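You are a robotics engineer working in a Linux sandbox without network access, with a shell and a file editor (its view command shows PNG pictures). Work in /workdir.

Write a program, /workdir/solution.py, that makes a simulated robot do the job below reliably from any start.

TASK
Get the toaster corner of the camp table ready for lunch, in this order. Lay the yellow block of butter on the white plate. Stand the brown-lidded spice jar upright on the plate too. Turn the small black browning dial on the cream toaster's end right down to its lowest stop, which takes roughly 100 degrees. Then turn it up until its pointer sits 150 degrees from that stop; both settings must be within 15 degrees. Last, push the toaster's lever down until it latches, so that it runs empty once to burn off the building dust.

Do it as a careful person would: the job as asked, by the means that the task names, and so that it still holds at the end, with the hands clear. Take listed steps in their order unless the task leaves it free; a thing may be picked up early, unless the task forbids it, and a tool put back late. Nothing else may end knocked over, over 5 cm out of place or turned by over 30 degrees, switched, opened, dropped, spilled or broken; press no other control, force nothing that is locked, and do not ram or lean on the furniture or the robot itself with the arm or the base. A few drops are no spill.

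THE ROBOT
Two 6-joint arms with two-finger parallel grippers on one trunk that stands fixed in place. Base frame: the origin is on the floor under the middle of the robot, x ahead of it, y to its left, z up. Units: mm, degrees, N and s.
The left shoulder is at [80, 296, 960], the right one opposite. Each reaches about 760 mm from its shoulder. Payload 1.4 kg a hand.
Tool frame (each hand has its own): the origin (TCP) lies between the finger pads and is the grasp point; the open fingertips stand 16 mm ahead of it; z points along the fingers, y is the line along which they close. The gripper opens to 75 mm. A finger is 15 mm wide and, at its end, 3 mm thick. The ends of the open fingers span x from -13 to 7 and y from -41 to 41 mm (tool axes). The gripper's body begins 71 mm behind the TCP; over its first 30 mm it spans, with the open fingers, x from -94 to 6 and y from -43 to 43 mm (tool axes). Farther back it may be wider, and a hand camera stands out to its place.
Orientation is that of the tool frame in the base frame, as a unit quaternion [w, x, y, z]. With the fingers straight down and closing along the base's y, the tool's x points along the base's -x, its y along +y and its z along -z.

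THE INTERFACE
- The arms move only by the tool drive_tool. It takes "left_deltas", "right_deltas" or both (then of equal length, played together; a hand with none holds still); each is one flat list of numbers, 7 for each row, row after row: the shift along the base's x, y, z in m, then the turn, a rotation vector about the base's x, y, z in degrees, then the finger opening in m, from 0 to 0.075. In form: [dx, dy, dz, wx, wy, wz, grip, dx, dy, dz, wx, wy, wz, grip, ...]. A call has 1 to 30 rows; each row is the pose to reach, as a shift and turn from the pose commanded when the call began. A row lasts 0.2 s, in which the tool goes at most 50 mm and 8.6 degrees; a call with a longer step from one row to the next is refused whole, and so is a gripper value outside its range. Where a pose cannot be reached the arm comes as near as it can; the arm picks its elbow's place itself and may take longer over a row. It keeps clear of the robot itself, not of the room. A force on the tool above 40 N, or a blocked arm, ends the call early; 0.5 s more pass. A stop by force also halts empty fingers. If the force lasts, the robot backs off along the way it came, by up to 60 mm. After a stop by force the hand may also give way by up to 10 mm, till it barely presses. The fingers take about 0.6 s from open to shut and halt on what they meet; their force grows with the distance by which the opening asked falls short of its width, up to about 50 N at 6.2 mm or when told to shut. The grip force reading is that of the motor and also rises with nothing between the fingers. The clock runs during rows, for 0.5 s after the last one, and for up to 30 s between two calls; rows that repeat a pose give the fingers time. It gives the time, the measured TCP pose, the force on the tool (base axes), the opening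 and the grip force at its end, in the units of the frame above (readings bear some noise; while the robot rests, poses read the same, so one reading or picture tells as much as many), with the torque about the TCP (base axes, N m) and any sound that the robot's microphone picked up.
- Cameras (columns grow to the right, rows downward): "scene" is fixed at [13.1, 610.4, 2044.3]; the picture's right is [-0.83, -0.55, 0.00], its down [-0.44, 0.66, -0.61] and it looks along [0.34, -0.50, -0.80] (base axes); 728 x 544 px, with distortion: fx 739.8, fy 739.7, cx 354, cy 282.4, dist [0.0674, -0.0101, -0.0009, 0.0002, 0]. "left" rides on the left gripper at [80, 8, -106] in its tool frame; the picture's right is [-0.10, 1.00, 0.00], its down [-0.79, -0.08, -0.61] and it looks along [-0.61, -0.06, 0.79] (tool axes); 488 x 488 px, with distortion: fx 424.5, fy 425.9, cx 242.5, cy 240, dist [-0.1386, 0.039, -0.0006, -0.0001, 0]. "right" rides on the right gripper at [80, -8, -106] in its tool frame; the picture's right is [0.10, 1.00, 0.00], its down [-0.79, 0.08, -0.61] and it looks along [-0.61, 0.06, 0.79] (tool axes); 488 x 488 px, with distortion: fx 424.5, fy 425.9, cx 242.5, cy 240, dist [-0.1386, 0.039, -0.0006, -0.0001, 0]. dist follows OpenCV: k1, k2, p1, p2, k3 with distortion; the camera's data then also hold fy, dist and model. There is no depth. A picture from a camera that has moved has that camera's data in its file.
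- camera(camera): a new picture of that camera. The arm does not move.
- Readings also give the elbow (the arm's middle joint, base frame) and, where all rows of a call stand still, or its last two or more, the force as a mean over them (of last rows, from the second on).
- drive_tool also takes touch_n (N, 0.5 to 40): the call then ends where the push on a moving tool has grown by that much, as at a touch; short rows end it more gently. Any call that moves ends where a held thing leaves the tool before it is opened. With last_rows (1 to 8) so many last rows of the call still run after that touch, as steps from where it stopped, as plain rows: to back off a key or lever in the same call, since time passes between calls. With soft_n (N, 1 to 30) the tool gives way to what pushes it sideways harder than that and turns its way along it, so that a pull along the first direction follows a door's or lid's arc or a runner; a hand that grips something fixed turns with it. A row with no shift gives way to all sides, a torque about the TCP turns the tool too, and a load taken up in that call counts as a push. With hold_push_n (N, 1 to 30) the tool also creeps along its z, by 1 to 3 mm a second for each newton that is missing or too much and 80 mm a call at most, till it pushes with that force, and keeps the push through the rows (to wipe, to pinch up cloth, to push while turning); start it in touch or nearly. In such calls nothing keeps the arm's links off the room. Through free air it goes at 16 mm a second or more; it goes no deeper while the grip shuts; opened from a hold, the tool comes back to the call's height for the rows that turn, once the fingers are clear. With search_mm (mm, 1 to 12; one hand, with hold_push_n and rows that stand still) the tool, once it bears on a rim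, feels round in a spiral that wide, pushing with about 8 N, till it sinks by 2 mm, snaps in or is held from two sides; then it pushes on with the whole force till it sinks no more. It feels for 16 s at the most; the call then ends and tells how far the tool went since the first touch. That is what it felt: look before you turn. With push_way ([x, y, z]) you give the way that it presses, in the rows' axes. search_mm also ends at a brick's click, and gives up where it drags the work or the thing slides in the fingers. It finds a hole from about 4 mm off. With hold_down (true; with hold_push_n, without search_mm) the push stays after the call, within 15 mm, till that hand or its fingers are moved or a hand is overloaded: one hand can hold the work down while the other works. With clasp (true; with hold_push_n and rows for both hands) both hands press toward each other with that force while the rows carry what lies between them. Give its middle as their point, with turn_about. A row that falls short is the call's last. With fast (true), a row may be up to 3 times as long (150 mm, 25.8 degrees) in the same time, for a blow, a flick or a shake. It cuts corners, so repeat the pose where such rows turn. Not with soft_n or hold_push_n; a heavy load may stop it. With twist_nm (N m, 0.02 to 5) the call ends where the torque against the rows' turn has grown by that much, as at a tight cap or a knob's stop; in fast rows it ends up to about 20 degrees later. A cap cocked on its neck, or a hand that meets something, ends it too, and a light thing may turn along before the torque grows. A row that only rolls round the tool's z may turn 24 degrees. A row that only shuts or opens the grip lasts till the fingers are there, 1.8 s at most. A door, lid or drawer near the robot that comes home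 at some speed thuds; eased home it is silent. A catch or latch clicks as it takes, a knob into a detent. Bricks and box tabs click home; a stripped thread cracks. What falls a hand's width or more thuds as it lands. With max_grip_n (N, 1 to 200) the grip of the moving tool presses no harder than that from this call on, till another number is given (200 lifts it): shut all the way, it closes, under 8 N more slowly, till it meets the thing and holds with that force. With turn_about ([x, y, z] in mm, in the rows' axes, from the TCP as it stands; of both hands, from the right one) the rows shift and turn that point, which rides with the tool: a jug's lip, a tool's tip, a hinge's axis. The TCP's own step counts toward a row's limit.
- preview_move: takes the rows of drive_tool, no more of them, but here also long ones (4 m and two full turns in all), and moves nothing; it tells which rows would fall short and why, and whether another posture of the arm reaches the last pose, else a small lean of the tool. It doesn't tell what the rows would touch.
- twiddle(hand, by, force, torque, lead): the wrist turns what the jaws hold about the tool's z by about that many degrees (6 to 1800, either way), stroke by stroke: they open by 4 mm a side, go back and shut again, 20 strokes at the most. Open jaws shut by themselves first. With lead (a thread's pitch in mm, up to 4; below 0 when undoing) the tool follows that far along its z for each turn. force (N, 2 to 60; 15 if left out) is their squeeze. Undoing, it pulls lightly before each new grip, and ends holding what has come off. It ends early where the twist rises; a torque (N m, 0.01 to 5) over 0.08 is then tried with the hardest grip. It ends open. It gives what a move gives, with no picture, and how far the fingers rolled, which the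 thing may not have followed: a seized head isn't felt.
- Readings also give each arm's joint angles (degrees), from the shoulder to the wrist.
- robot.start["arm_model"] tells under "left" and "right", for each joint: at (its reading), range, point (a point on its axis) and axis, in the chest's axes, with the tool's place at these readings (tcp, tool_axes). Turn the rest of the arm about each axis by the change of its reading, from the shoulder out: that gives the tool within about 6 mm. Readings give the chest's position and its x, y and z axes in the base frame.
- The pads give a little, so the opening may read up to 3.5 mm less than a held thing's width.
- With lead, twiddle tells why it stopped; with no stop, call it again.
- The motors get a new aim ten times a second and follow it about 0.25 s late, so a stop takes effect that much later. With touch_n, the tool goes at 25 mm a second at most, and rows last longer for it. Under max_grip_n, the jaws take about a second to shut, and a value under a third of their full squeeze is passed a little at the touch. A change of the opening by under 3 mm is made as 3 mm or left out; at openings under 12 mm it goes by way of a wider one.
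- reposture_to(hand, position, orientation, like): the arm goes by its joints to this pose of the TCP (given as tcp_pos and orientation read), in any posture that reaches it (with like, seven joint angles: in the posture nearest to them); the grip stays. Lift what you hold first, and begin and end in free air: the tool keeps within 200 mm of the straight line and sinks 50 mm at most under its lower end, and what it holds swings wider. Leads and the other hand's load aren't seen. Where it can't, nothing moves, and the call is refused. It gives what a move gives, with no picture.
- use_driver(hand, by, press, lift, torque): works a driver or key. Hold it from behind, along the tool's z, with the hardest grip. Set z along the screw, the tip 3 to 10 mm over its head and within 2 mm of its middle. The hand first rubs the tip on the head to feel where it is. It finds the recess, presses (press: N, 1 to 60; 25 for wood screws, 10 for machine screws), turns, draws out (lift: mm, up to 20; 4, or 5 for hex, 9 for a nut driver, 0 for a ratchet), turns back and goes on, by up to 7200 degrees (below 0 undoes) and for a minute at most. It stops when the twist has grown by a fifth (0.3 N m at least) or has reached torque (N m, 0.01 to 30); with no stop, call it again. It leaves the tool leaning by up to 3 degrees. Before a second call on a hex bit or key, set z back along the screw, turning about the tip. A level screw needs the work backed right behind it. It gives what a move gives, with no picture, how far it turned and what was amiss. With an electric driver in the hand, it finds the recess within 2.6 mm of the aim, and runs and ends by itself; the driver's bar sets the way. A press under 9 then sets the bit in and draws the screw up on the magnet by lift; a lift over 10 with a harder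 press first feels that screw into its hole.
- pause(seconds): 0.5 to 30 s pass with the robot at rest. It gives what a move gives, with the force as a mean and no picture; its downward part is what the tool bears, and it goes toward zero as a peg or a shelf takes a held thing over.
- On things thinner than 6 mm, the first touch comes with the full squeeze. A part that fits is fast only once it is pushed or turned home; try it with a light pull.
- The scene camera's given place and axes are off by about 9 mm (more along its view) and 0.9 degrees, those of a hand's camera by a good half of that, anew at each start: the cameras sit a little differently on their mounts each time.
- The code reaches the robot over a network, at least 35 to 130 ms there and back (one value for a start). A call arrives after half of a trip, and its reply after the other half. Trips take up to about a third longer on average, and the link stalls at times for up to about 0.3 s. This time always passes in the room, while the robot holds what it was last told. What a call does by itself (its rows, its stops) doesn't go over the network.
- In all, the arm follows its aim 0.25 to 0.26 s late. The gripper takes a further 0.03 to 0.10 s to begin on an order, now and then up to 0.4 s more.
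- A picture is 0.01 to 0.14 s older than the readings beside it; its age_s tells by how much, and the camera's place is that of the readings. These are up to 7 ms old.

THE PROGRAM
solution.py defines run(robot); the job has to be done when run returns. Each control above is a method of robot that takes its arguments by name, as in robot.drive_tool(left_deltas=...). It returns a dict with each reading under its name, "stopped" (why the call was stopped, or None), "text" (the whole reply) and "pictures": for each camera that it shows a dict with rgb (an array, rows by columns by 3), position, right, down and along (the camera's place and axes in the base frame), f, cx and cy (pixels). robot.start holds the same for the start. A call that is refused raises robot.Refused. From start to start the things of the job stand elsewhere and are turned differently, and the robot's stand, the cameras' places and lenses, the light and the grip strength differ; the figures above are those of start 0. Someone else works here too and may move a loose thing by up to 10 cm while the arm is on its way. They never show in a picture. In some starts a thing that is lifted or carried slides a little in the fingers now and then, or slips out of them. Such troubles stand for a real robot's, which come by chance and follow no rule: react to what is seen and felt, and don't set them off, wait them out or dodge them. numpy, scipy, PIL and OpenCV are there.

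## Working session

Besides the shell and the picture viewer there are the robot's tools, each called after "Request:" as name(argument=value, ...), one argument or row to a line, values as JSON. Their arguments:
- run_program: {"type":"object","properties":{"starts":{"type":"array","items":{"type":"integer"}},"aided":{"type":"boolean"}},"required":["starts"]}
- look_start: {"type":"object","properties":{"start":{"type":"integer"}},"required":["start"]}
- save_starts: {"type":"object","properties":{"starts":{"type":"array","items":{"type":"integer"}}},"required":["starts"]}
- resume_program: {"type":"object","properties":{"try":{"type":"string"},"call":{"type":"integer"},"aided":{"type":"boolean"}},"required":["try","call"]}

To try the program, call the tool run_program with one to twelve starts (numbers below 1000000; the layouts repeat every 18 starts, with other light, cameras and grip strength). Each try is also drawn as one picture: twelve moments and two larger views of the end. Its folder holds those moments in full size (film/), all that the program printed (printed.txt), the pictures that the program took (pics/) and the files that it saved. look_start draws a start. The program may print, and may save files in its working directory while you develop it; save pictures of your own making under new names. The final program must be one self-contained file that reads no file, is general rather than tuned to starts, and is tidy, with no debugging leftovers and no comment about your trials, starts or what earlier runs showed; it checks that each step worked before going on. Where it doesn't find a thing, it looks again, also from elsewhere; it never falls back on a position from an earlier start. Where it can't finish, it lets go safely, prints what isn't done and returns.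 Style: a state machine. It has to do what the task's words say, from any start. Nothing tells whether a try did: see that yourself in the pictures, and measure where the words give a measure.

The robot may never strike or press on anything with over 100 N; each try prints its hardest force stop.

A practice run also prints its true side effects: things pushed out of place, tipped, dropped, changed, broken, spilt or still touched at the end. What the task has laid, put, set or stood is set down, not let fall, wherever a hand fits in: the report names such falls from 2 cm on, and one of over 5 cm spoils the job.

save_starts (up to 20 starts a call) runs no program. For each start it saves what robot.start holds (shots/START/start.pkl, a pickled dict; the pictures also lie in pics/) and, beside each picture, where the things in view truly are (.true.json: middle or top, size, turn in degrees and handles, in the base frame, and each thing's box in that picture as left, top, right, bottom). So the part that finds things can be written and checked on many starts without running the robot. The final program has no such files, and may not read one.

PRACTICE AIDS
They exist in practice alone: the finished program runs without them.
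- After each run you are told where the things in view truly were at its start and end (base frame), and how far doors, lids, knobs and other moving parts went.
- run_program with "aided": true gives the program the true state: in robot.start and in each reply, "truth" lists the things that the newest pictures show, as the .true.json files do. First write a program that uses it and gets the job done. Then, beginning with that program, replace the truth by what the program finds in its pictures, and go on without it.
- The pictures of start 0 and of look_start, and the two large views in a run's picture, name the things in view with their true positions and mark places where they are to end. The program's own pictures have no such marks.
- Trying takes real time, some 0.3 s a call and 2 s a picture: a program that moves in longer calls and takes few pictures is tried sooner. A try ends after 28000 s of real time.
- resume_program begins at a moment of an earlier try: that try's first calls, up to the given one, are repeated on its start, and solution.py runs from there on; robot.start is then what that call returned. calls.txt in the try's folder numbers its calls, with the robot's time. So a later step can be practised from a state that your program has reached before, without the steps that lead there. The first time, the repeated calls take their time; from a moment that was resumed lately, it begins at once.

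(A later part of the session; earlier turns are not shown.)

```bash
cd /workdir; sed -n '/== SURVEY/,$p' runs/061_start1076/notes.txt | sed 's/dq \[[^]]*\]//; s/strain \[[^]]*\]//' | cut -c1-170 | head -64; echo; echo ==== 1080; grep "pointer" runs/060_start1080/notes.txt | tail -3;  sed -n '/== REACH_LEVER/,$p' runs/060_start1080/notes.txt | sed 's/dq \[[^]]*\]//' | cut -c1-200 | head -30
```

```text
[16] == SURVEY
[17]   locate dark 3 (array([621.2,  33. , 878.3]), -1.0, [1.0, 0.95])
[17]   locate bright 1 (array([424.6, 235. , 884.6]), -6.1, [1.0, 0.98])
[17]   locate yellow 1 None
[18]  r t53 n14 at [ 180. -231. 1087.] off [ 3.1  3.3 -2.7  0.2  1.3 -0.3]   F [ 0. -2. -3.] gap 74.9 0.1
[20]  r t56 n14 at [ 172. -292.  984.] off [-0.9 -1.3  2.6 -0.4 -1.2  0.6]   F [1. 1. 2.] gap 74.9 0.0
[20]   locate bright 1 (array([432.3, 239.6, 873.2]), -6.1, [0.53, 0.99])
[20]   locate bright 1 (array([425. , 243.1, 880. ]), -6.1, [0.53, 0.99])
[20]   locate yellow 1 (array([466.1,  23.4, 876.3]), -14.2, [0.83, 0.98])
[21]   locate brown 1 (array([477. , -65.4, 882.5]), -0.4, [1.0, 0.96])
[21] == CHOOSE
[21] == PICK butter left 17 goal [429.7 270.6 886. ]
[23]  l t68 n49 at [403.  35. 954.] off [ 3.3  1.4 -4.2  0.5 -0.   0.3]   F [-2.  3. -1.] gap 74.9 0.1
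[24]   locate yellow 1 None
[24] TROUBLE in pick the butter is not in sight where it was
[24] == RECOVER
[25]  l t70 n2 at [403.  35. 954.] off [ 1.   0.1 -0.8  0.   0.1 -0.1]   F [-2.  3. -2.] gap 74.9 0.0
[26]  l t72 n11 at [ 352.   47. 1017.] off [-0.2 -0.2  0.3 -0.   0.3 -0.1]   F [ 1.  1. -4.] gap 74.9 0.1
[26] == PARK
[28]  l t83 n47 at [177. 312. 984.] off [-0.9  0.6 -0.   0.2 -0.6 -0.1]   F [ 1. -3.  2.] gap 74.9 0.1
[28] == SURVEY
[29]   locate dark 3 (array([621.2,  33. , 878.3]), -0.9, [1.0, 0.95])
[29]   locate bright 1 (array([424.7, 234.5, 885.3]), -7.2, [1.0, 0.93])
[29]   locate yellow 1 (array([399.4,  73.7, 881.3]), -13.6, [0.85, 0.91])
[30]   locate brown 1 (array([477.2, -65.5, 882.5]), -0.6, [1.0, 0.91])
[30] == CHOOSE
[30] == PICK butter left 4 goal [395.8  44.2 880. ]
[32]  l t98 n32 at [367.  98. 963.] off [ 1.5 -0.5 -4.9  0.2  0.4  0.4]   F [-2.  3. -1.] gap 74.9 0.0
[33]   locate yellow 1 (array([405.3,  75.3, 874.7]), -14.0, [1.0, 0.91])
[33]   correct left by [-4.5 -0.   6.   0.1  1.   0.4] error [-3.8 11.6  2.  -0.4 -0.3  0.6]
[34]  l t99 n1 at [369.  95. 959.] off [-1.   0.2 -0.8  0.   0.4 -0.5]   F [-1. -0.  2.] gap 74.9 0.0
[35]  l t101 n4 at [386.  84. 930.] off [-0.1 -0.3 -0.4 -0.1 -0.1  0. ]   F [-1.  0.  2.] gap 74.9 0.0
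[36]   locate yellow 1 (array([400.3,  74.9, 879.1]), -12.4, [0.92, 0.91])
[36]   correct left by [-0.1  1.2  1.1 -0.1  0.8 -1.2] error [-3.9 12.8  3.1 -0.5  0.5 -0.5]
[37]  l t102 n4 at [411.  76. 922.] off [11.3  0.  17.2 -0.6 -3.7  0.7]   F [-1.  2.  9.] gap 74.9 0.0
[37] TROUBLE in pick the left hand has met something
[37] == RECOVER
[38]  l t103 n2 at [411.  76. 922.] off [ 0.2  0.2 -0.1  0.   0.   0. ]   F [-3.  3.  8.] gap 74.9 0.1
[39]  l t106 n11 at [372.  99. 993.] off [-0.7  0.4  0.4  0.1  0.1  0.2]   F [ 2.  0. -3.] gap 74.9 0.1
[39] == PARK
[41]  l t114 n33 at [173. 312. 991.] off [-0.4 -0.5  0.7 -0.2 -0.7 -0.5]   F [ 2. -2.  0.] gap 74.9 0.1
[41] == SURVEY
[42]   locate dark 3 (array([621.2,  33. , 878.4]), -1.0, [1.0, 0.95])
[42]   locate bright 1 (array([409.4, 228.6, 885.7]), 0.8, [1.0, 0.87])
[42]   locate yellow 1 (array([399.2,  72.3, 881.2]), -13.5, [0.85, 0.89])
[42] == INSPECT
[43]   locate brown 1 (array([477.3, -65.1, 882.2]), -0.3, [1.0, 0.91])
[43]   locate brown 1 (array([481.6,  39.1, 882.5]), 82.0, [1.0, 0.86])
[45]  r t125 n41 at [ 393.  -57. 1056.] off [-3.8  1.9 -5.9 -0.5  1.  -0.2]   F [-4. -3. -3.] gap 74.9 0.0
[46] == PARK
[48]  r t134 n41 at [ 175. -290.  984.] off [ 2.5  1.3  2.6 -0.  -1.   0.2]   F [ 0.  2. -0.] gap 74.9 0.0
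[48]   locate brown 1 (array([472.1, -63.4, 880.6]), -8.8, [1.0, 0.93])
[48]   locate brown 1 (array([477.2, -65.2, 882.3]), -9.2, [1.0, 0.96])
[48] == CHOOSE
[48] == PICK butter left 9 goal [395.8  44.2 880. ]
[50]  l t150 n46 at [340.  90. 958.] off [ 0.2  1.7 -9.1  0.8  1.1  0.1]   F [-1.  2.  1.] gap 74.9 0.1
[51]   locate yellow 1 (array([401.1,  74.6, 881.4]), -13.2, [1.0, 0.87])
[51]   correct left by [-1.1 -0.5 -0.8  0.1  0.5 -0.3] error [-5.  12.3  2.3 -0.4  1.  -0.8]
[52]  l t151 n1 at [349.  84. 962.] off [ 1.1 -2.7  0.7 -0.5 -0.3 -0.4]   F [-5.  3.  0.] gap 74.9 0.0
[53]  l t152 n4 at [376.  80. 943.] off [ 0.1  0.8  1.8  0.3 -0.2  0.3]   F [-4.  2. -0.] gap 74.9 0.1
[54]   locate yellow 1 (array([398.7,  76.6, 880.9]), -13.3, [0.86, 0.78])
[54]   correct left by [-0.7 -2.9 -1.4  0.4 -1.1 -0.1] error [-5.7  9.4  0.9 -0.1 -0.1 -0.9]
[55]  l t154 n4 at [400.  74. 923.] off [ 0.9 -0.2 -0.4 -0.1  0.   0.1]   F [-3.  2. -1.] gap 74.9 0.1
[56]  l t158 n8 at [402.  72. 925.] off [ 1.6 -1.7  1.7 -0.4 -0.6 -0.3]   F [-1.  1.  0.] gap 52.5 4.5

==== 1080
[165]   pointer 153.24654913201627
[167]   pointer 152.84431018820155
[173]   pointer 144.35109177855597
[179] == REACH_LEVER
[181]  r t403 n56 at [ 543.  -21. 1010.] off [ 5.1 -1.2 -0.4  0.2 -0.4 -0.6]  strain [-0.1  0.1  0.6 -0.1 -0.1 -0.4] F [-3. -2. -0.] gap 75.0 0.1
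[182]   locate dark 4 (array([630.9, -32.2, 876.6]), -0.7, [1.0, 0.97])
[182]   correct right by [-3.6  2.8  4.3 -0.9  0.8 -0.4] error [ 9.  -6.4 -6.8 -2.7  1.2 -0.5]
[183]  r t406 n7 at [ 574.  -12. 1073.] off [-2.1 -1.5 -9.9 -1.1  1.1 -0.2]  strain [-0.1 -0.1 -0.4 -0.4 -0.4 -0.2] F [-1. -0. -1.] gap 0.0 38.8
[184]  r t406 n1 at [ 577.  -10. 1087.] off [ 1.   0.8  3.7  0.5 -0.5  0.4]  strain [-0.   0.  -0.3  0.1  0.1 -0. ] F [-6. -4. -5.] gap 0.0 37.9
[185]  r t408 n5 at [ 600.   -4. 1066.] off [-2.   0.1  0.2 -0.1  0.2  0.1]  strain [-0.1  0.4 -0.6 -0.1  0.1 -0. ] F [-11.  -7.  -6.] gap 0.0 39.3
[185] == PRESS_LEVER
[186]  r t409 n3 at [ 603.   -3. 1061.] off [ 1.4  1.4  6.5  0.3 -0.6 -0.1]  strain [-0.2  0.   1.  -0.7 -0.1 -0.1] F [4. 3. 4.] gap 0.0 38.6
[187]  r t410 n3 at [ 605.   -2. 1060.] off [ 3.5  2.5 11.5  1.6 -2.5 -0.1]  strain [-0.3  0.9 -0.   2.3 -0.3 -0.1] F [6. 4. 4.] gap 0.0 38.6
[188]  r t412 n3 at [ 604.   -4. 1059.] off [ 2.1  0.7 10.6  0.6 -1.1  0. ]  strain [-0.2  1.   1.3  2.2 -0.2 -0. ] F [-2. -0.  2.] gap 0.0 38.5
[189]  r t413 n3 at [ 604.   -1. 1045.] off [ 2.3  3.7 -1.7  0.6 -1.   0. ]  strain [-0.4  0.9  0.1  4.6 -0.4 -0.1] F [4. 2. 6.] gap 0.0 38.3
[190]  r t414 n3 at [ 603.   -6. 1045.] off [ 1.5 -2.  12.5  0.5 -0.9 -0.3]  strain [-0.2  1.3  1.6  3.8 -0.4 -0.1] F [4. 3. 6.] gap 0.0 38.5
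[191]  r t415 n3 at [ 603.   -4. 1038.] off [ 1.3  0.7  4.8  0.6 -1.  -0.1]  strain [-0.2  1.7  1.1  5.  -0.6 -0.1] F [-7. -5.  2.] gap 0.0 39.1
[192]  r t416 n3 at [ 603.   -3. 1032.] off [ 1.7  1.5  5.3  0.5 -0.9 -0. ]  strain [-0.3  1.8  1.5  5.6 -0.6 -0.1] F [-3. -2.  4.] gap 0.0 38.8
[193] TROUBLE in follow the right arm was stopped: stopped in row 14 (right hand): the force on the tool passed its limit at 40 N (the readings are from after the stop); the commanded pose is now the 
[193] TROUBLE in press_lever the right arm was stopped: stopped in row 14 (right hand): the force on the tool passed its limit at 40 N (the readings are from after the stop); the commanded pose is now
[193] == RECOVER
[194]  r t421 n2 at [603.  -3. 983.] off [-3.2 -0.1 -4.9 -0.5  1.1  0.5]  strain [-0.  -0.1 -0.1 -1.1  0.4  0.1] F [-1. -1.  1.] gap 74.3 0.0
[195]  r t424 n11 at [ 537.  -20. 1020.] off [ -2.8  -2.1 -10.3  -1.    1.5   0.2]  strain [ 0.1 -0.3 -0.6 -0.8  0.3  0.1] F [6. 3. 1.] gap 74.3 0.0
[195] == PARK
[197]  r t436 n53 at [ 187. -308.  978.] off [ 1.3 -1.7 -3.2 -0.4 -0.6  0.6]  strain [ 0.3  0.1 -1.6  0.3  0.1  1.1] F [2. 1. 2.] gap 74.3 0.1
[197] == CHECK_LEVER
[198]   locate dark 1 None
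[198]   locate dark 1 (array([627.1, -32.4, 804.1]), -1.1, [1.0, 0.79])
```

```bash
cd /workdir && ls runs | tail -8 && cat dev/build.sh && wc -l src/*.py && grep -n "pointer" runs/060_start1080/notes.txt | tail -30
```

```text
058_start1083
059_start1072
059_start1076
059_start1080
060_start1080
061_start1065
061_start1072
061_start1076
#!/bin/sh
cd /workdir; cat src/*.py $@ > solution.py; python3 -c "import ast;ast.parse(open('solution.py').read())"
  230 src/10_head.py
  212 src/20_vision.py
  304 src/30_arm.py
  258 src/40_plan.py
  515 src/50_job.py
 1519 total
99:[72]   pointer 103.52508002275704
103:[74]   pointer 100.7528802709682
112:[81]   pointer 73.69769768738918
116:[83]   pointer 71.99010375634475
123:[88]   pointer 49.689869658010814
127:[90]   pointer 49.41864811823
134:[95]   pointer 20.248022475836994
138:[97]   pointer 20.710722261480697
145:[102]   pointer -3.616836775973122
149:[104]   pointer -2.1835811941803804
157:[110]   pointer -4.504627024049635
161:[111]   pointer -4.461624633668948
165:[113]   pointer -4.085789840698441
175:[121]   pointer 23.52593092639691
179:[123]   pointer 23.801469357053925
189:[131]   pointer 47.841703352652644
193:[133]   pointer 48.042503317801966
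201:[139]   pointer 77.89331929752173
205:[141]   pointer 78.21112358929518
213:[147]   pointer 100.5327749262804
217:[149]   pointer 101.92308491175483
225:[155]   pointer 128.41287187993828
229:[157]   pointer 130.57627226392728
239:[165]   pointer 153.24654913201627
243:[167]   pointer 152.84431018820155
251:[173]   pointer 144.35109177855597
```

```bash
cd /workdir && sed -n 1,520p src/50_job.py
```

```text
# ---------------------------------------------------------------------------- the job

GRAZING_ANGLE = 33.0    # a scene camera that stands lower than this over the table has a grazing view
DIAL_TO_STOP, DIAL_SETTING = 100.0, 150.0
DIAL_SQUEEZE = 10.0
LEVER_DOUBLING = 60.0   # the lever pushes back twice as hard this far down as at the top
FELT_LAG = (52.0, 8.0)  # the most that the hand is left to trail its aim at rest, in mm and degrees
MOST_TROUBLES = 7       # in a row, before the job is given up
MOST_STATES = 200


class Step(Enum):
    BUTTER = "butter laid on the plate"
    JAR = "spice jar stood on the plate"
    DIAL_DOWN = "dial turned down to its stop"
    DIAL_UP = "dial turned up by 150 degrees"
    LEVER = "lever latched"


class State(Enum):
    PARK = auto()
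    ORIENT = auto()
    SURVEY = auto()
    INSPECT = auto()
    CHOOSE = auto()
    PICK = auto()
    CARRY = auto()
    REPLAN = auto()
    SET_DOWN = auto()
    REACH_DIAL = auto()
    DIAL_DOWN = auto()
    DIAL_UP = auto()
    REACH_LEVER = auto()
    PRESS_LEVER = auto()
    CHECK_LEVER = auto()
    RECOVER = auto()
    GIVE_UP = auto()
    END = auto()


class Job:
    """The state machine. Each state is a method that does one step, checks it and names the next state."""

    def __init__(self, robot):
        self.robot = robot
        self.arms = [Arm(robot, name) for name in SIDES]
        self.arm = self.arms[0]     # the arm at work
        self.world = {}             # the pose of each thing found
        self.misjudged = None       # how a thing seemed to lie from afar, and how a hand's camera saw it lie
        self.places = WORK_AREA     # where things are sought
        self.scene_excess = 0.0     # how much too high the scene camera's given place is
        self.todo = list(Step)
        self.troubles = 0
        self.after_parking = State.ORIENT
        self.transfer = None
        self.holding = False
        self.first_hold = None      # the fingers' gap and the imprint of the thing as it was gripped
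        self.slides = 0
        self.strokes = None         # the hand's tilt and its range of swings at the dial
        self.stalls = 0             # strokes in a row that the dial did not follow
        self.dial_start = None      # the pointer's angle as it was found
        self.dial_stop = None       # and at the lowest stop
        self.push = None            # the hand's pose on top of the lever
        self.pushes = 0

    def run(self):
        state = State.PARK
        for _ in range(MOST_STATES):
            try:
                state = getattr(self, state.name.lower())()
            except (Trouble, self.robot.Refused) as trouble:
                print(f"{state.name}: {trouble}")
                self.troubles += 1
                state = State.RECOVER if self.troubles < MOST_TROUBLES else State.GIVE_UP
            if state is State.END:
                return
        self.give_up()

    def done(self, step):
        if step in self.todo:
            self.todo.remove(step)
            self.troubles = 0
            print("done:", step.value)

    # ------------------------------------------------------------------------ looking

    def scene(self):
        picture = self.robot.camera(camera="scene")["pictures"]["scene"]
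        view = View(picture, camera_of(picture).shifted(-self.scene_excess * Z))
        ray = view.camera.p - WORK_AREA.mean(0)
        view.grazing = ray[2] < np.sin(np.radians(GRAZING_ANGLE)) * norm(ray)
        for arm in self.arms:
            view.hide(arm.bodies())
        return view

    def views(self, sought=()):
        """The scene camera's view and then, as more are asked for, the raised hands' views, tied to a known thing."""
        yield self.scene()
        for heading, arm in product((25, 40, 10), self.arms):
            arm.follow(joint_line(arm.joints, np.r_[heading, LOOKOUT[1:]]))
            view = arm.view()
            arm.follow(joint_line(arm.joints, PARKED))
            marks = [(model, self.world[thing]) for thing, model in ((PLATE, PLATE.model), (TOASTER, PANEL))
                     if thing in self.world and thing not in sought]
            if not marks or any(view.tie(*mark) for mark in marks):
                yield view

    def grounded(self, view, thing, seen):
        """The pose of a thing that was seen, moved along the line of sight onto the table or the plate."""
        pose, middle = view.slid_to(TABLE_Z, thing.model, seen), [thing.model.middle]
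        for _ in range(3 if thing.grips else 0):
            height = resting(self.world[PLATE], thing, pose)(middle)[0, 2] - thing.model.middle[2]
            pose = view.slid_to(height, thing.model, seen)
        return resting(self.world[PLATE], thing, pose) if thing.grips else pose

    def note(self, thing, pose):
        if thing is BUTTER and self.misjudged and norm(pose.step_to(self.misjudged[0])) < 10:
            pose = self.misjudged[1]
        if thing in JARS:
            self.world = without(without(self.world, JAR), FALLEN_JAR)
        if thing is FALLEN_JAR and (pose * LYING).R[2, 2] > 0.7:
            thing, pose = JAR, pose * LYING
        self.world[thing] = pose
        if thing is TOASTER:
            self.world[LEVER] = pose

    def find(self, *things):
        """Looks for the things, in this order and from one place after another, until all are found."""
        missing = list(things)
        for view in self.views(missing):
            for thing in things:
                if thing is BUTTER and JAR in self.world:
                    view.hide([self.world[JAR](JAR.skin)])
                if thing in missing and view.can_place(thing) and (PLATE not in missing or not thing.grips):
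                    seen = view.find_among(self.places, thing)
                    if seen is not None:
                        self.note(thing, self.grounded(view, thing, seen))
                        missing.remove(thing)
            if not missing:
                return
        raise Trouble(f"the {missing[0].name} is nowhere in sight")

    def refind(self, view, thing, reach):
        """The pose of a thing within reach of where it was, or None."""
        if thing not in self.world or not view.can_place(thing):
            return None
        seen = view.find_moved(thing.model, self.world[thing], reach)
        return seen and self.grounded(view, thing, seen)

    def sees_change(self):
        """Looks, with a thing in hand, whether any of the others has been moved."""
        view, held, changed = self.scene(), self.transfer.thing, False
        view.hide([(self.arm.pose * self.transfer.grip.inverse())(1.2 * held.skin)])
        for thing in (PLATE, JAR, BUTTER):
            pose = thing is not held and self.refind(view, thing, 110)
            if pose and norm(pose.p - self.world[thing].p) > 12:
                self.world[thing], changed = pose, True
        return changed

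    def sight(self, thing, model, reach, leeway, yaws=(0,), tolerance=18.0):
        """Corrects the working arm's pose by a look at a thing. One that is far from its place has been moved."""
        view, expected = self.arm.view(), self.world[thing]
        view.screens = {PLATE: expected.inverse() * self.world[PLATE]}
        seen = view.find_near(model, expected, reach, leeway, yaws, depth=reach / 2)
        if seen is None:
            raise Trouble(f"the {thing.name} is not in sight where it was")
        off = (seen([model.middle]) - expected([model.middle]))[0]
        if norm(off) > tolerance + 6 * self.troubles:
            raise Trouble(f"the {thing.name} is {norm(off):.0f} mm from where it was")
        error = self.arm.error_from(seen, expected)
        if norm(error[3:]) > MOST_ERROR:
            self.misjudged = expected, seen.shifted(-off)
            raise Trouble(f"the {thing.name} does not lie as it was thought to")
        self.arm.error = error
        return view, seen

    def approach(self, arm, pose):
        """Puts an arm to work and brings its open hand to a pose."""
        self.arm, arm.opening = arm, WIDE
        arm.travel(arm.solve(pose)[0], self.world)

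    # ------------------------------------------------------------------------ getting one's bearings

    def park(self):
        """Draws both hands back from the table, clear of the things and out of the scene camera's way."""
        for arm in self.arms:
            if not self.world:
                arm.follow(joint_line(arm.joints, np.r_[arm.joints[0], PARKED[1:]], PARKED))
            elif abs(arm.joints - PARKED).max() > 6:
                arm.travel(PARKED, self.world)
        return self.after_parking

    def orient(self):
        """Finds the toaster, which marks the furniture too, and ties each arm to it by a look at its end."""
        view, leeway = self.scene(), (40, 40, 40, 0.7, 0.7, 5)
        seen = view.find_among(self.places, TOASTER, leeway) or view.find_among(self.places, PLATE, leeway)
        if seen is not None:
            self.scene_excess += seen.p[2] - TABLE_Z
        self.find(TOASTER, PLATE)
        toaster = self.world[TABLE] = self.world[FURNITURE] = self.world[TOASTER]
        self.places = WORK_AREA[toaster.inverse()(WORK_AREA)[:, 0] > TABLE_EDGE]
        for arm in self.arms:
            shoulder = shoulder_of(arm.side)
            heading = bearing(toaster.p - shoulder)
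            arm.error[:2] = self.arm.error[:2]
            self.approach(arm, Pose(shoulder + about(Z, heading) @ (370, 0, 120), pointing(heading, 62)))
            self.sight(TOASTER, TOASTER_END, 70, (40, 40, 20, 3, 3, 3), tolerance=90.0)
            arm.travel(PARKED, self.world)
        self.after_parking = State.SURVEY
        self.find(JAR)
        return State.SURVEY

    def survey(self):
        """Sees where everything is. From afar a fallen jar can pass for a standing one, so a moved one is inspected."""
        self.find(TOASTER, PLATE, BUTTER)
        if JAR in self.world and (self.troubles < 2 or Step.JAR not in self.todo):
            for view in islice(self.views(), 3):
                if pose := self.refind(view, JAR, 25):
                    self.note(JAR, pose)
                    return State.CHOOSE
        return State.INSPECT

    def inspect(self):
        """Seeks the jar from close above, where it seems to be and then all over, and sees how it stands or lies."""
        scene = self.scene()
        guesses = [(jar, scene.find_among(self.places, jar)) for jar in JARS if scene.can_place(jar)]
        lids = [pose([jar.model.middle])[0] for jar, pose in guesses if pose]
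        lids = lids or [self.world[jar]([jar.model.middle])[0] for jar in JARS if jar in self.world]
        spots = self.world[TABLE](lattice((-190, -100), (-140, 0, 140, 260), [30]))
        for spot in [np.mean(lids, axis=0), *spots] if lids else spots:
            self.approach(*plan_look(self.arms, self.world, spot))
            view = self.arm.view()
            self.park()
            for jar in JARS:
                seen = view.find_among(self.places, jar)
                if seen is not None and seen.p[2] > TABLE_Z - 18:   # lower still, it cannot be standing
                    self.note(jar, self.grounded(view, jar, seen))
                    if JAR in self.world:
                        self.note(JAR, self.refind(scene, JAR, 30) or self.world[JAR])
                    return State.CHOOSE
        raise Trouble("the jar is nowhere in sight")

    def choose(self):
        """Decides by where the things are what is to be done next."""
        for thing, step in (FALLEN_JAR, Step.JAR), (BUTTER, Step.BUTTER), (JAR, Step.JAR):
            if thing in self.world:
                if self.is_served(thing):
                    self.done(step)
                    continue
                self.todo = [other for other in Step if other in self.todo or other is step]
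                self.transfer = plan_next(self.arms, self.world, thing)
                if self.transfer is None:
                    raise Trouble(f"neither arm can take the {thing.name} where it belongs")
                return State.PICK
        return State.REACH_DIAL if Step.DIAL_UP in self.todo else State.REACH_LEVER

    def is_served(self, thing):
        """Whether it is in the plate's well; the butter has to leave room for the jar."""
        if thing is FALLEN_JAR or norm((self.world[thing].p - self.world[PLATE].p)[:2]) > WELL_RADIUS - 15:
            return False
        return thing is JAR or self.is_served(JAR) or roomiest_spot(self.world)[1] > JAR.width / 2

    # ------------------------------------------------------------------------ the butter and the jar

    def pick(self):
        """Closes in on the thing by sight, grips it and lifts it."""
        arm, thing, grip = self.transfer.arm, self.transfer.thing, self.transfer.grip
        hand = self.world[thing] * grip
        leeway = (20, 20, 12, 2, 2, 6) if thing is BUTTER else (20, 20, 12, 0.3, 0.3, 0.1)
        self.approach(arm, hand.backed(HOVER))
        self.sight(thing, thing.model, 45, leeway, thing.yaws if thing is BUTTER else (0,))
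        arm.settle(hand.backed(HOVER - 10), within=5.0)
        arm.settle(hand.backed(30), within=3.5, pace=10.0)
        self.sight(thing, thing.model, 12, leeway, tolerance=12.0)
        arm.settle(hand, pace=10.0)
        hold = squared(thing, grip)
        if thing is BUTTER and norm(grip.step_to(hold)) > 5:    # a grip askew would dent it, so it is only turned
            arm.set_fingers(thing.width + 1.5, thing.squeeze)
            return self.let_go(hand)
        arm.grasp(thing)
        self.holding, self.transfer.grip = True, hold.shifted((arm.pose.p - hand.p) * Z)
        self.first_hold = arm.gap, arm.imprint(thing.marking)
        arm.glide(arm.pose.shifted(thing.skim * Z), pace=2.0)
        self.check_hold()
        return State.REPLAN if self.sees_change() else State.CARRY

    def check_hold(self):
        if self.arm.is_empty:
            raise Trouble(f"the {self.transfer.thing.name} has slipped out of the fingers")

    def has_slid(self):
        """Whether the thing lies otherwise in the fingers than when it was gripped."""
        self.check_hold()
        arm, thing, (gap, imprint) = self.arm, self.transfer.thing, self.first_hold
        now = np.pad(arm.imprint(thing.marking), ((150, 150), (10, 10)))
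        pixels = abs(cv2.matchTemplate(now, imprint, cv2.TM_CCORR).max(1).argmax() - 150)
        return gap - arm.gap > 2.5 or arm.squeeze < 0.3 * thing.squeeze or pixels > 25 + 8 * self.slides

    def carry(self):
        """Carries the thing to just above its goal, keeping it low so that a slip does little harm."""
        arm, thing, grip, goal = self.arm, self.transfer.thing, self.transfer.grip, self.transfer.goal
        _, low, high = carry_way(arm, self.world, thing, grip, arm.pose * grip.inverse(), goal)
        if len(low.p) > 1:
            arm.glide(*low[1:] * grip)
            self.check_hold()
            if self.sees_change():
                return State.REPLAN
        arm.settle(high[0] * grip, within=4.0, pace=10.0, most_lag=np.inf)
        if self.has_slid():
            self.slides += 1
            return self.break_off("it has slid in the fingers")
        arm.glide(*high[1:] * grip, goal.shifted(min(thing.skim + 10, 20) * Z) * grip)
        self.check_hold()
        return State.REPLAN if self.sees_change() else State.SET_DOWN

    def replan(self):
        """Finds a new goal for the thing in hand: where it belongs, if it is its turn, or else on the table."""
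        in_turn = self.transfer.thing is not JAR or self.is_served(BUTTER)
        return self.reroute(proper_goals, table_goals) if in_turn else self.reroute(table_goals)

    def reroute(self, *kinds_of_goals):
        """Sends the thing in hand to the first kind of goal that it can be taken to with good room."""
        thing, grip = self.transfer.thing, self.transfer.grip
        world = {**self.world, thing: raised(thing, self.arm.pose * grip.inverse(), CARRY_HEIGHT)}
        plan = None
        for goals in kinds_of_goals:
            if rating_of(plan) < ROOM_GOOD:
                plan = plan_transfer([self.arm], world, thing, grip[None], *goals(world, thing)) or plan
        if plan is None:
            return self.break_off("there is no way on")
        self.transfer = plan
        return State.CARRY

    def break_off(self, reason):
        """Has the thing in hand set down where it is, to be taken anew."""
        thing = self.transfer.thing
        print(f"the {thing.name} is set down again: {reason}")
        self.transfer.goal = raised(thing, self.arm.pose * self.transfer.grip.inverse(), 0.0)
        return State.SET_DOWN

    def set_down(self):
        """Lowers the thing until it stands and lets it go."""
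        arm, hand = self.arm, self.transfer.goal * self.transfer.grip
        self.lower(hand)
        if arm.pose.p[2] - hand.p[2] > 12 + 8 * self.troubles and not self.has_slid():
            arm.back_off(10, rise=20.0)
            raise Trouble(f"the {self.transfer.thing.name} has come down on something")
        self.note(self.transfer.thing, self.transfer.goal)
        return self.let_go(hand)

    def let_go(self, hand):
        """Opens the fingers and leaves a grip the way the hand came in."""
        self.arm.set_fingers(WIDE)
        self.holding = False
        self.arm.glide(self.arm.pose.backed(30).shifted(4 * Z), hand.backed(HOVER), pace=10.0)
        return State.PARK

    def lower(self, over):
        """Lowers the hand through a pose until what it holds stops sinking."""
        heights = [self.arm.pose.p[2]]
        for _ in range(30):
            self.arm.glide(over.shifted((heights[-1] - 7.5 - over.p[2]) * Z), pace=4.0)
            self.check_hold()
            heights.append(self.arm.pose.p[2])
            if len(heights) > 2 and heights[-3] - heights[-1] < 4.5:
                return
        raise Trouble("the held thing meets no ground")

    # ------------------------------------------------------------------------ the dial

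    def reach_dial(self):
        """Brings the open fingers before the dial."""
        plan = plan_strokes(self.arms, self.world)
        if plan is None:
            raise Trouble("neither arm reaches the dial")
        arm, tilt, low, high = plan
        self.strokes, self.stalls = (tilt, low, high), 0
        hand = dial_hold(self.world[TOASTER], tilt, (low + high) / 2)
        self.approach(arm, hand.backed(HOVER))
        self.sight(TOASTER, PANEL, 35, (20, 20, 12, 2, 2, 2), tolerance=25.0)
        arm.opening = DIAL_OPENING
        arm.settle(hand.backed(25), pace=10.0)
        return State.DIAL_DOWN if Step.DIAL_DOWN in self.todo else State.DIAL_UP

    def dial_down(self):
        """Turns the dial down, stroke by stroke, until its pointer no longer follows the hand."""
        pointer = self.read_dial()
        if self.dial_start is None:
            self.dial_start = pointer
        for _ in range(16):
            left = DIAL_TO_STOP + wrap(pointer - self.dial_start)
            pointer = self.stroke(-max(left + 5, 14))
            if self.stalls >= (1 if left < 15 else 3):
                self.dial_stop, self.stalls = pointer, 0
                self.done(Step.DIAL_DOWN)
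                return State.DIAL_UP
        raise Trouble("the dial does not come to its stop")

    def dial_up(self):
        """Turns the dial up until its pointer is at the setting."""
        pointer = self.read_dial()
        for _ in range(18):
            wanted = wrap(self.dial_stop + DIAL_SETTING - pointer)
            if abs(wanted) < (9 if self.stalls else 5):     # a detent undoes small turns
                self.arm.back_off(HOVER)
                self.done(Step.DIAL_UP)
                return State.PARK
            pointer = self.stroke(wanted + 2 * np.sign(wanted))
        raise Trouble("the dial does not come to its setting")

    def read_dial(self):
        view, seen = self.sight(TOASTER, PANEL, 12, (8, 8, 8, 1.5, 1, 1), tolerance=14.0)
        pointer = view.pointer(seen)
        if pointer is None:
            raise Trouble("the dial's pointer is not in sight")
        return pointer

    def stroke(self, wanted):
        """Grips the dial, harder after a stall, turns it by up to this much, lets go and reads the pointer."""
        arm, toaster = self.arm, self.world[TOASTER]
        tilt, low, high = self.strokes
        made = np.clip(wanted, low - high, high - low)
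        start, end = (low + high - made) / 2, (low + high + made) / 2
        swing = bearing((toaster.R.T @ arm.pose.R)[1:, 1])
        arm.glide(*dial_hold(toaster, tilt, np.linspace(swing, start, 5)[1:]).shifted(-5 * toaster.R[:, 0]))
        before = self.read_dial()
        arm.settle(dial_hold(toaster, tilt, start), within=1.7)
        arm.set_fingers(0.0, DIAL_SQUEEZE * min(1 + self.stalls, 3))
        if abs(arm.gap - DIAL_WIDTH) > 5:
            raise Trouble(f"the dial is not gripped: the fingers are {arm.gap:.0f} mm apart")
        arm.glide(*dial_hold(toaster, tilt, np.linspace(start, end, 7)[1:]))
        arm.set_fingers(DIAL_OPENING)
        after = self.read_dial()
        self.stalls = self.stalls + 1 if wrap(after - before) / made < 0.3 else 0
        return after

    # ------------------------------------------------------------------------ the lever

    def reach_lever(self):
        """Brings the shut fingertips over the lever's knob."""
        plan = plan_push(self.arms, self.world)
        if plan is None:
            raise Trouble("neither arm reaches the lever")
        arm, look, self.push = plan
        self.approach(arm, look)
        self.sight(TOASTER, TOASTER_END, 35, (20, 20, 12, 2, 2, 2), tolerance=25.0)
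        arm.opening = 0.0
        arm.settle(self.push.shifted(12 * Z).backed(30), within=4.0, max_grip_n=FULL_SQUEEZE)
        arm.settle(self.push.shifted(10 * Z), within=2.5, pace=8.0)
        return State.PRESS_LEVER

    def press_lever(self):
        """Feels how hard the lever pushes back, then takes it down in one stroke that allows for the joints' give."""
        arm, hand = self.arm, self.push
        self.after_parking = State.CHECK_LEVER
        free, depth = arm.strain, -10.0
        for _ in range(14):
            arm.glide(hand.shifted(-(depth + 12) * Z), pace=6.0)
            depth, load = hand.p[2] - arm.pose.p[2], arm.strain - free
            if depth > 30 or (norm(arm.lag.reshape(2, 3), axis=1) > FELT_LAG).any():
                break
        slopes = rises(arm.side, arm.joints)
        felt = slopes @ load / (slopes ** 2 @ JOINT_SOFTNESS)   # the upright part; the rest would pull off the knob
        down, up = np.linspace(depth, LEVER_TRAVEL, 15)[1:], np.linspace(LEVER_TRAVEL, 38, 9)[1:]
        forces = felt * (LEVER_DOUBLING + down) / (LEVER_DOUBLING + max(depth, 0)) * 1.2 ** self.pushes
        forces = np.r_[forces, forces[-1] * np.r_[np.linspace(1.05, 1.3, 6), 1.3, 1.3, np.linspace(1.1, 0, 8)]]
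        path = arm.solve(hand.shifted(-np.outer(np.r_[down, np.full(8, LEVER_TRAVEL), up], Z)))[0]
        self.pushes += 1
        arm.follow(path, more_strain=forces[:, None] * JOINT_SOFTNESS * rises(arm.side, path) - load)
        arm.glide(hand.shifted(8 * Z))
        arm.back_off(HOVER)
        arm.opening = WIDE
        return State.PARK

    def check_lever(self):
        """Sees, with the hands clear, whether the lever has stayed down."""
        for view in self.views():
            up, down = (view.find_near(LEVER.model, self.world[LEVER].shifted(-depth * Z), 15, (8, 8, 4, 0.3, 0.3, 0.3))
                        for depth in (0, LEVER_TRAVEL))
            if down and not up:
                self.done(Step.LEVER)
                return State.END
            if up and not down:
                self.after_parking = State.SURVEY
                raise Trouble("the lever has come up again")
        raise Trouble("the lever is nowhere in sight")

    # ------------------------------------------------------------------------ when something goes wrong

    def recover(self):
        """Has what is still held set down; otherwise lets go, backs off and starts afresh."""
        self.holding = self.holding and not self.arm.is_empty
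        if self.holding:
            return self.break_off("it has slid in the fingers") if self.has_slid() else self.reroute(table_goals)
        self.arm.set_fingers(WIDE)
        self.arm.back_off(HOVER)
        return State.PARK

    def give_up(self):
        """Sets down what is held, takes the hands clear and tells what is left."""
        with suppress(Trouble, self.robot.Refused):
            if self.holding:
                self.lower(self.arm.pose)
        self.holding = False
        with suppress(Trouble, self.robot.Refused):
            self.recover()
            self.park()
        print("not done:", "; ".join(step.value for step in self.todo))
        return State.END


def run(robot):
    Job(robot).run()
```

```bash
cd /workdir && sed -n 222,262p runs/060_start1080/notes.txt | cut -c1-260; cat runs/060_start1080/printed.txt | tail; ls runs/060_start1080; sed -n 155,180p runs/060_start1080/calls.txt | cut -c1-200
```

```text
[154]  r t351 n2 at [607. -40. 916.] off [-0.4  0.6 -1.7  0.1  0.2  0.1] dq [0. 0. 0. 0. 0. 0.] strain [ 0.2  0.1 -0.7  0.2  0.9 -0.1] F [-0. -0.  2.] gap 38.4 0.0
[155]   locate dark 3 (array([623.9, -36.1, 879.2]), -0.4, [0.82, 0.86])
[155]   correct right by [ 2.   2.4  0.7  0.3 -0.2 -0.3] error [ 13.8  -7.1 -10.2  -1.6   0.3  -0.4]
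[155]   pointer 128.41287187993828
[156]  r t353 n8 at [607. -38. 919.] off [ 1.  -0.4 -1.6 -0.7 -0.1 -0.4] dq [  2.6  -9.9  -5.6  33.9   9.3 -23.9] strain [-0.  -0.1 -0.3 -0.1  0.1  0.2] F [-4. -2. -3.] gap 38.4 0.0
[157]   locate dark 3 (array([628. , -31.1, 880.8]), -0.9, [0.83, 0.83])
[157]   correct right by [-2.  -2.4 -0.8 -0.2  0.1  0.2] error [ 11.8  -9.5 -11.   -1.9   0.4  -0.3]
[157]   pointer 130.57627226392728
[158]  r t354 n1 at [611. -39. 926.] off [ 0.6 -1.7  5.5  0.2 -0.1 -0.3] dq [-0.1  1.1 -1.8  0.2 -0.7  0.7] strain [ 0.1  0.4 -0.1 -0.5 -0.1  0.1] F [-10.  -3.   0.] gap 38.4 0.2
[159]  r t355 n1 at [610. -36. 918.] off [-0.3  1.9 -2.4  0.1  0.1  0.2] dq [ 0.2  0.6 -0.  -0.3 -0.1 -0.2] strain [-0.   0.   0.  -0.3  0.  -0. ] F [ 0. -1. -0.] gap 38.4 0.1
[160]  r t355 n1 at [609. -38. 917.] off [-1.2 -0.3 -3.5 -0.3  0.5  0.1] dq [-0.2 -0.4 -0.   0.4  0.  -0.1] strain [-0.1 -0.1 -0.1 -0.7  0.   0.2] F [ 9.  3. -3.] gap 38.4 0.0
[161]  r t356 n1 at [612. -38. 922.] off [ 1.6 -0.2  1.4  0.2 -0.3 -0. ] dq [-0.  -0.2 -0.  -0.6  0.   0.2] strain [ 0.  -0.2  0.2 -0.4  0.1  0.1] F [ 1.  0. -3.] gap 38.4 0.0
[162]  r t359 n8 at [612. -40. 920.] off [-0.4 -1.6 -2.1 -0.2  0.5 -0.3] dq [0. 0. 0. 0. 0. 0.] strain [ 0.1 -0.2  0.  -0.8 -0.2  0. ] F [4. 1. 0.] gap 23.5 13.4
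[163]  r t362 n12 at [608. -39. 918.] off [-2.8 -0.6 -0.9  0.3  0.6  0.3] dq [ -2.1   6.2   6.6 -27.3  -8.   18.8] strain [ 0.2  0.  -0.6 -0.6  0.4 -0.4] F [ 2. -0.  2.] gap 23.5 13.5
[164]  r t363 n2 at [608. -39. 920.] off [-0.3  0.2  1.3  0.2 -0.5  0.1] dq [0. 0. 0. 0. 0. 0.] strain [ 0.2  0.  -0.7 -0.   0.5 -0.4] F [-0.  0.  1.] gap 37.6 0.0 heard: click
[165]   locate dark 3 (array([623.6, -34.6, 879.4]), -0.5, [0.84, 0.87])
[165]   correct right by [ 2.4  0.9  0.6  0.2  0.  -0.2] error [ 14.2  -8.6 -10.4  -1.7   0.4  -0.4]
[165]   pointer 153.24654913201627
[166]  r t365 n4 at [607. -38. 919.] off [ 1.1  0.3 -0.3 -0.3 -0.3 -0.2] dq [ 0.5 -3.1  0.7  6.7  1.9 -5.6] strain [ 0.  -0.1 -0.4 -0.1  0.1 -0. ] F [-1. -1. -5.] gap 37.6 0.1
[167]   locate dark 3 (array([627.1, -32.8, 881.3]), -0.6, [0.83, 0.85])
[167]   correct right by [-1.1 -0.7 -1.3 -0.1  0.  -0. ] error [ 13.1  -9.4 -11.7  -1.7   0.4  -0.5]
[167]   pointer 152.84431018820155
[168]  r t366 n1 at [610. -39. 924.] off [-0.8 -0.9  4.4 -0.  -0.5  0.1] dq [-0.3  0.7 -1.7  1.  -0.6  0.4] strain [ 0.   0.5 -0.5 -0.2  0.1  0.3] F [-6. -1.  1.] gap 37.8 0.4
[169]  r t366 n1 at [610. -37. 920.] off [-0.8  1.   0.6  0.2  0.1  0.2] dq [ 0.2  0.6  0.  -0.5  0.5  0.4] strain [-0.   0.5 -0.5 -0.1  0.4  0. ] F [-6. -1.  2.] gap 37.6 0.2
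[170]  r t370 n8 at [610. -37. 917.] off [ 0.3 -0.  -2.8 -0.2  0.5  0. ] dq [0. 0. 0. 0. 0. 0.] strain [-0.   0.2 -0.2 -0.6  0.4  0. ] F [-6. -2.  2.] gap 23.3 8.4
[171]  r t371 n6 at [611. -37. 918.] off [ 0.6  1.  -2.   0.3  0.1  0.1] dq [  1.1  -3.5  -3.4  14.    4.  -10. ] strain [-0.1 -0.3 -0.1 -0.1  0.5 -0.3] F [-0.  0. -4.] gap 23.3 8.1
[172]  r t372 n2 at [612. -37. 919.] off [ 0.6 -0.5  0.3 -0.3 -0.3 -0.1] dq [0. 0. 0. 0. 0. 0.] strain [-0.1 -0.2 -0.1 -0.1  0.3  0. ] F [ 1. -0. -3.] gap 38.4 0.1
[173]   locate dark 3 (array([626.5, -33.8, 879.4]), -1.0, [0.81, 0.87])
[173]   correct right by [-0.5  0.2  0.6 -0.1 -0.   0.3] error [ 12.6  -9.2 -11.1  -1.8   0.4  -0.2]
[173]   pointer 144.35109177855597
[174]  r t375 n10 at [560. -83. 953.] off [-1.3  2.  -3.1 -0.1  0.3  0.1] dq [ -4.4 -15.6  16.2   0.3  -4.1  -1.8] strain [-0.3 -0.2 -0.2  0.1 -0.3 -0. ] F [ 6.  3. -0.] gap 38.4 0.0
[174] == PARK
[177]  r t390 n65 at [ 187. -308.  978.] off [-2.4  1.3  1.9  0.4 -0.4 -0.1] dq [-12.5 -66.2  17.8 100.   29.9 -59.2] strain [-0.4  0.7 -0.1 -0.5  0.  -0.3] F [1. 1. 2.] gap 38.4 0.1
[177] == SURVEY
[178]   locate dark 3 (array([625.2, -32.3, 880.7]), -1.1, [1.0, 0.97])
[178]   locate bright 1 (array([487.2,  89.5, 880.8]), 1.2, [0.84, 0.96])
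[178]   locate yellow 1 (array([489.4, 112.2, 880.9]), 10.3, [0.85, 0.98])
[179]   locate brown 1 (array([508.1,  46.3, 885.8]), 27.1, [1.0, 0.96])
[179] == CHOOSE
[179] == REACH_LEVER
[181]  r t403 n56 at [ 543.  -21. 1010.] off [ 5.1 -1.2 -0.4  0.2 -0.4 -0.6] dq [ 34.   79.5 -78.  -24.5  12.   16.1] strain [-0.1  0.1  0.6 -0.1 -0.1 -0.4] F [-3. -2. -0.] gap 75.0 0.1
done: butter laid on the plate
done: spice jar stood on the plate
done: dial turned down to its stop
done: dial turned up by 150 degrees
PRESS_LEVER: the right arm was stopped: stopped in row 14 (right hand): the force on the tool passed its limit at 40 N (the readings are from after the stop); the commanded pose is now the measured one
done: lever latched
calls.txt
film
film.png
log.pkl
notes.txt
pics
printed.txt
solution.py
start.pkl
155 289.0 s camera
156 290.4 s drive_tool
157 290.5 s camera
158 291.3 s drive_tool
159 292.1 s drive_tool
160 292.8 s drive_tool
161 293.6 s drive_tool
162 296.7 s drive_tool
163 299.7 s drive_tool
164 300.8 s drive_tool
165 300.9 s camera
166 303.9 s drive_tool
167 304.0 s camera
168 304.8 s drive_tool
169 305.6 s drive_tool
170 306.3 s drive_tool
171 307.1 s drive_tool
172 310.4 s drive_tool
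173 313.4 s drive_tool
174 314.6 s drive_tool
175 314.6 s camera
176 317.7 s drive_tool
177 317.8 s camera
178 318.6 s drive_tool
179 319.4 s drive_tool
180 322.5 s drive_tool
```

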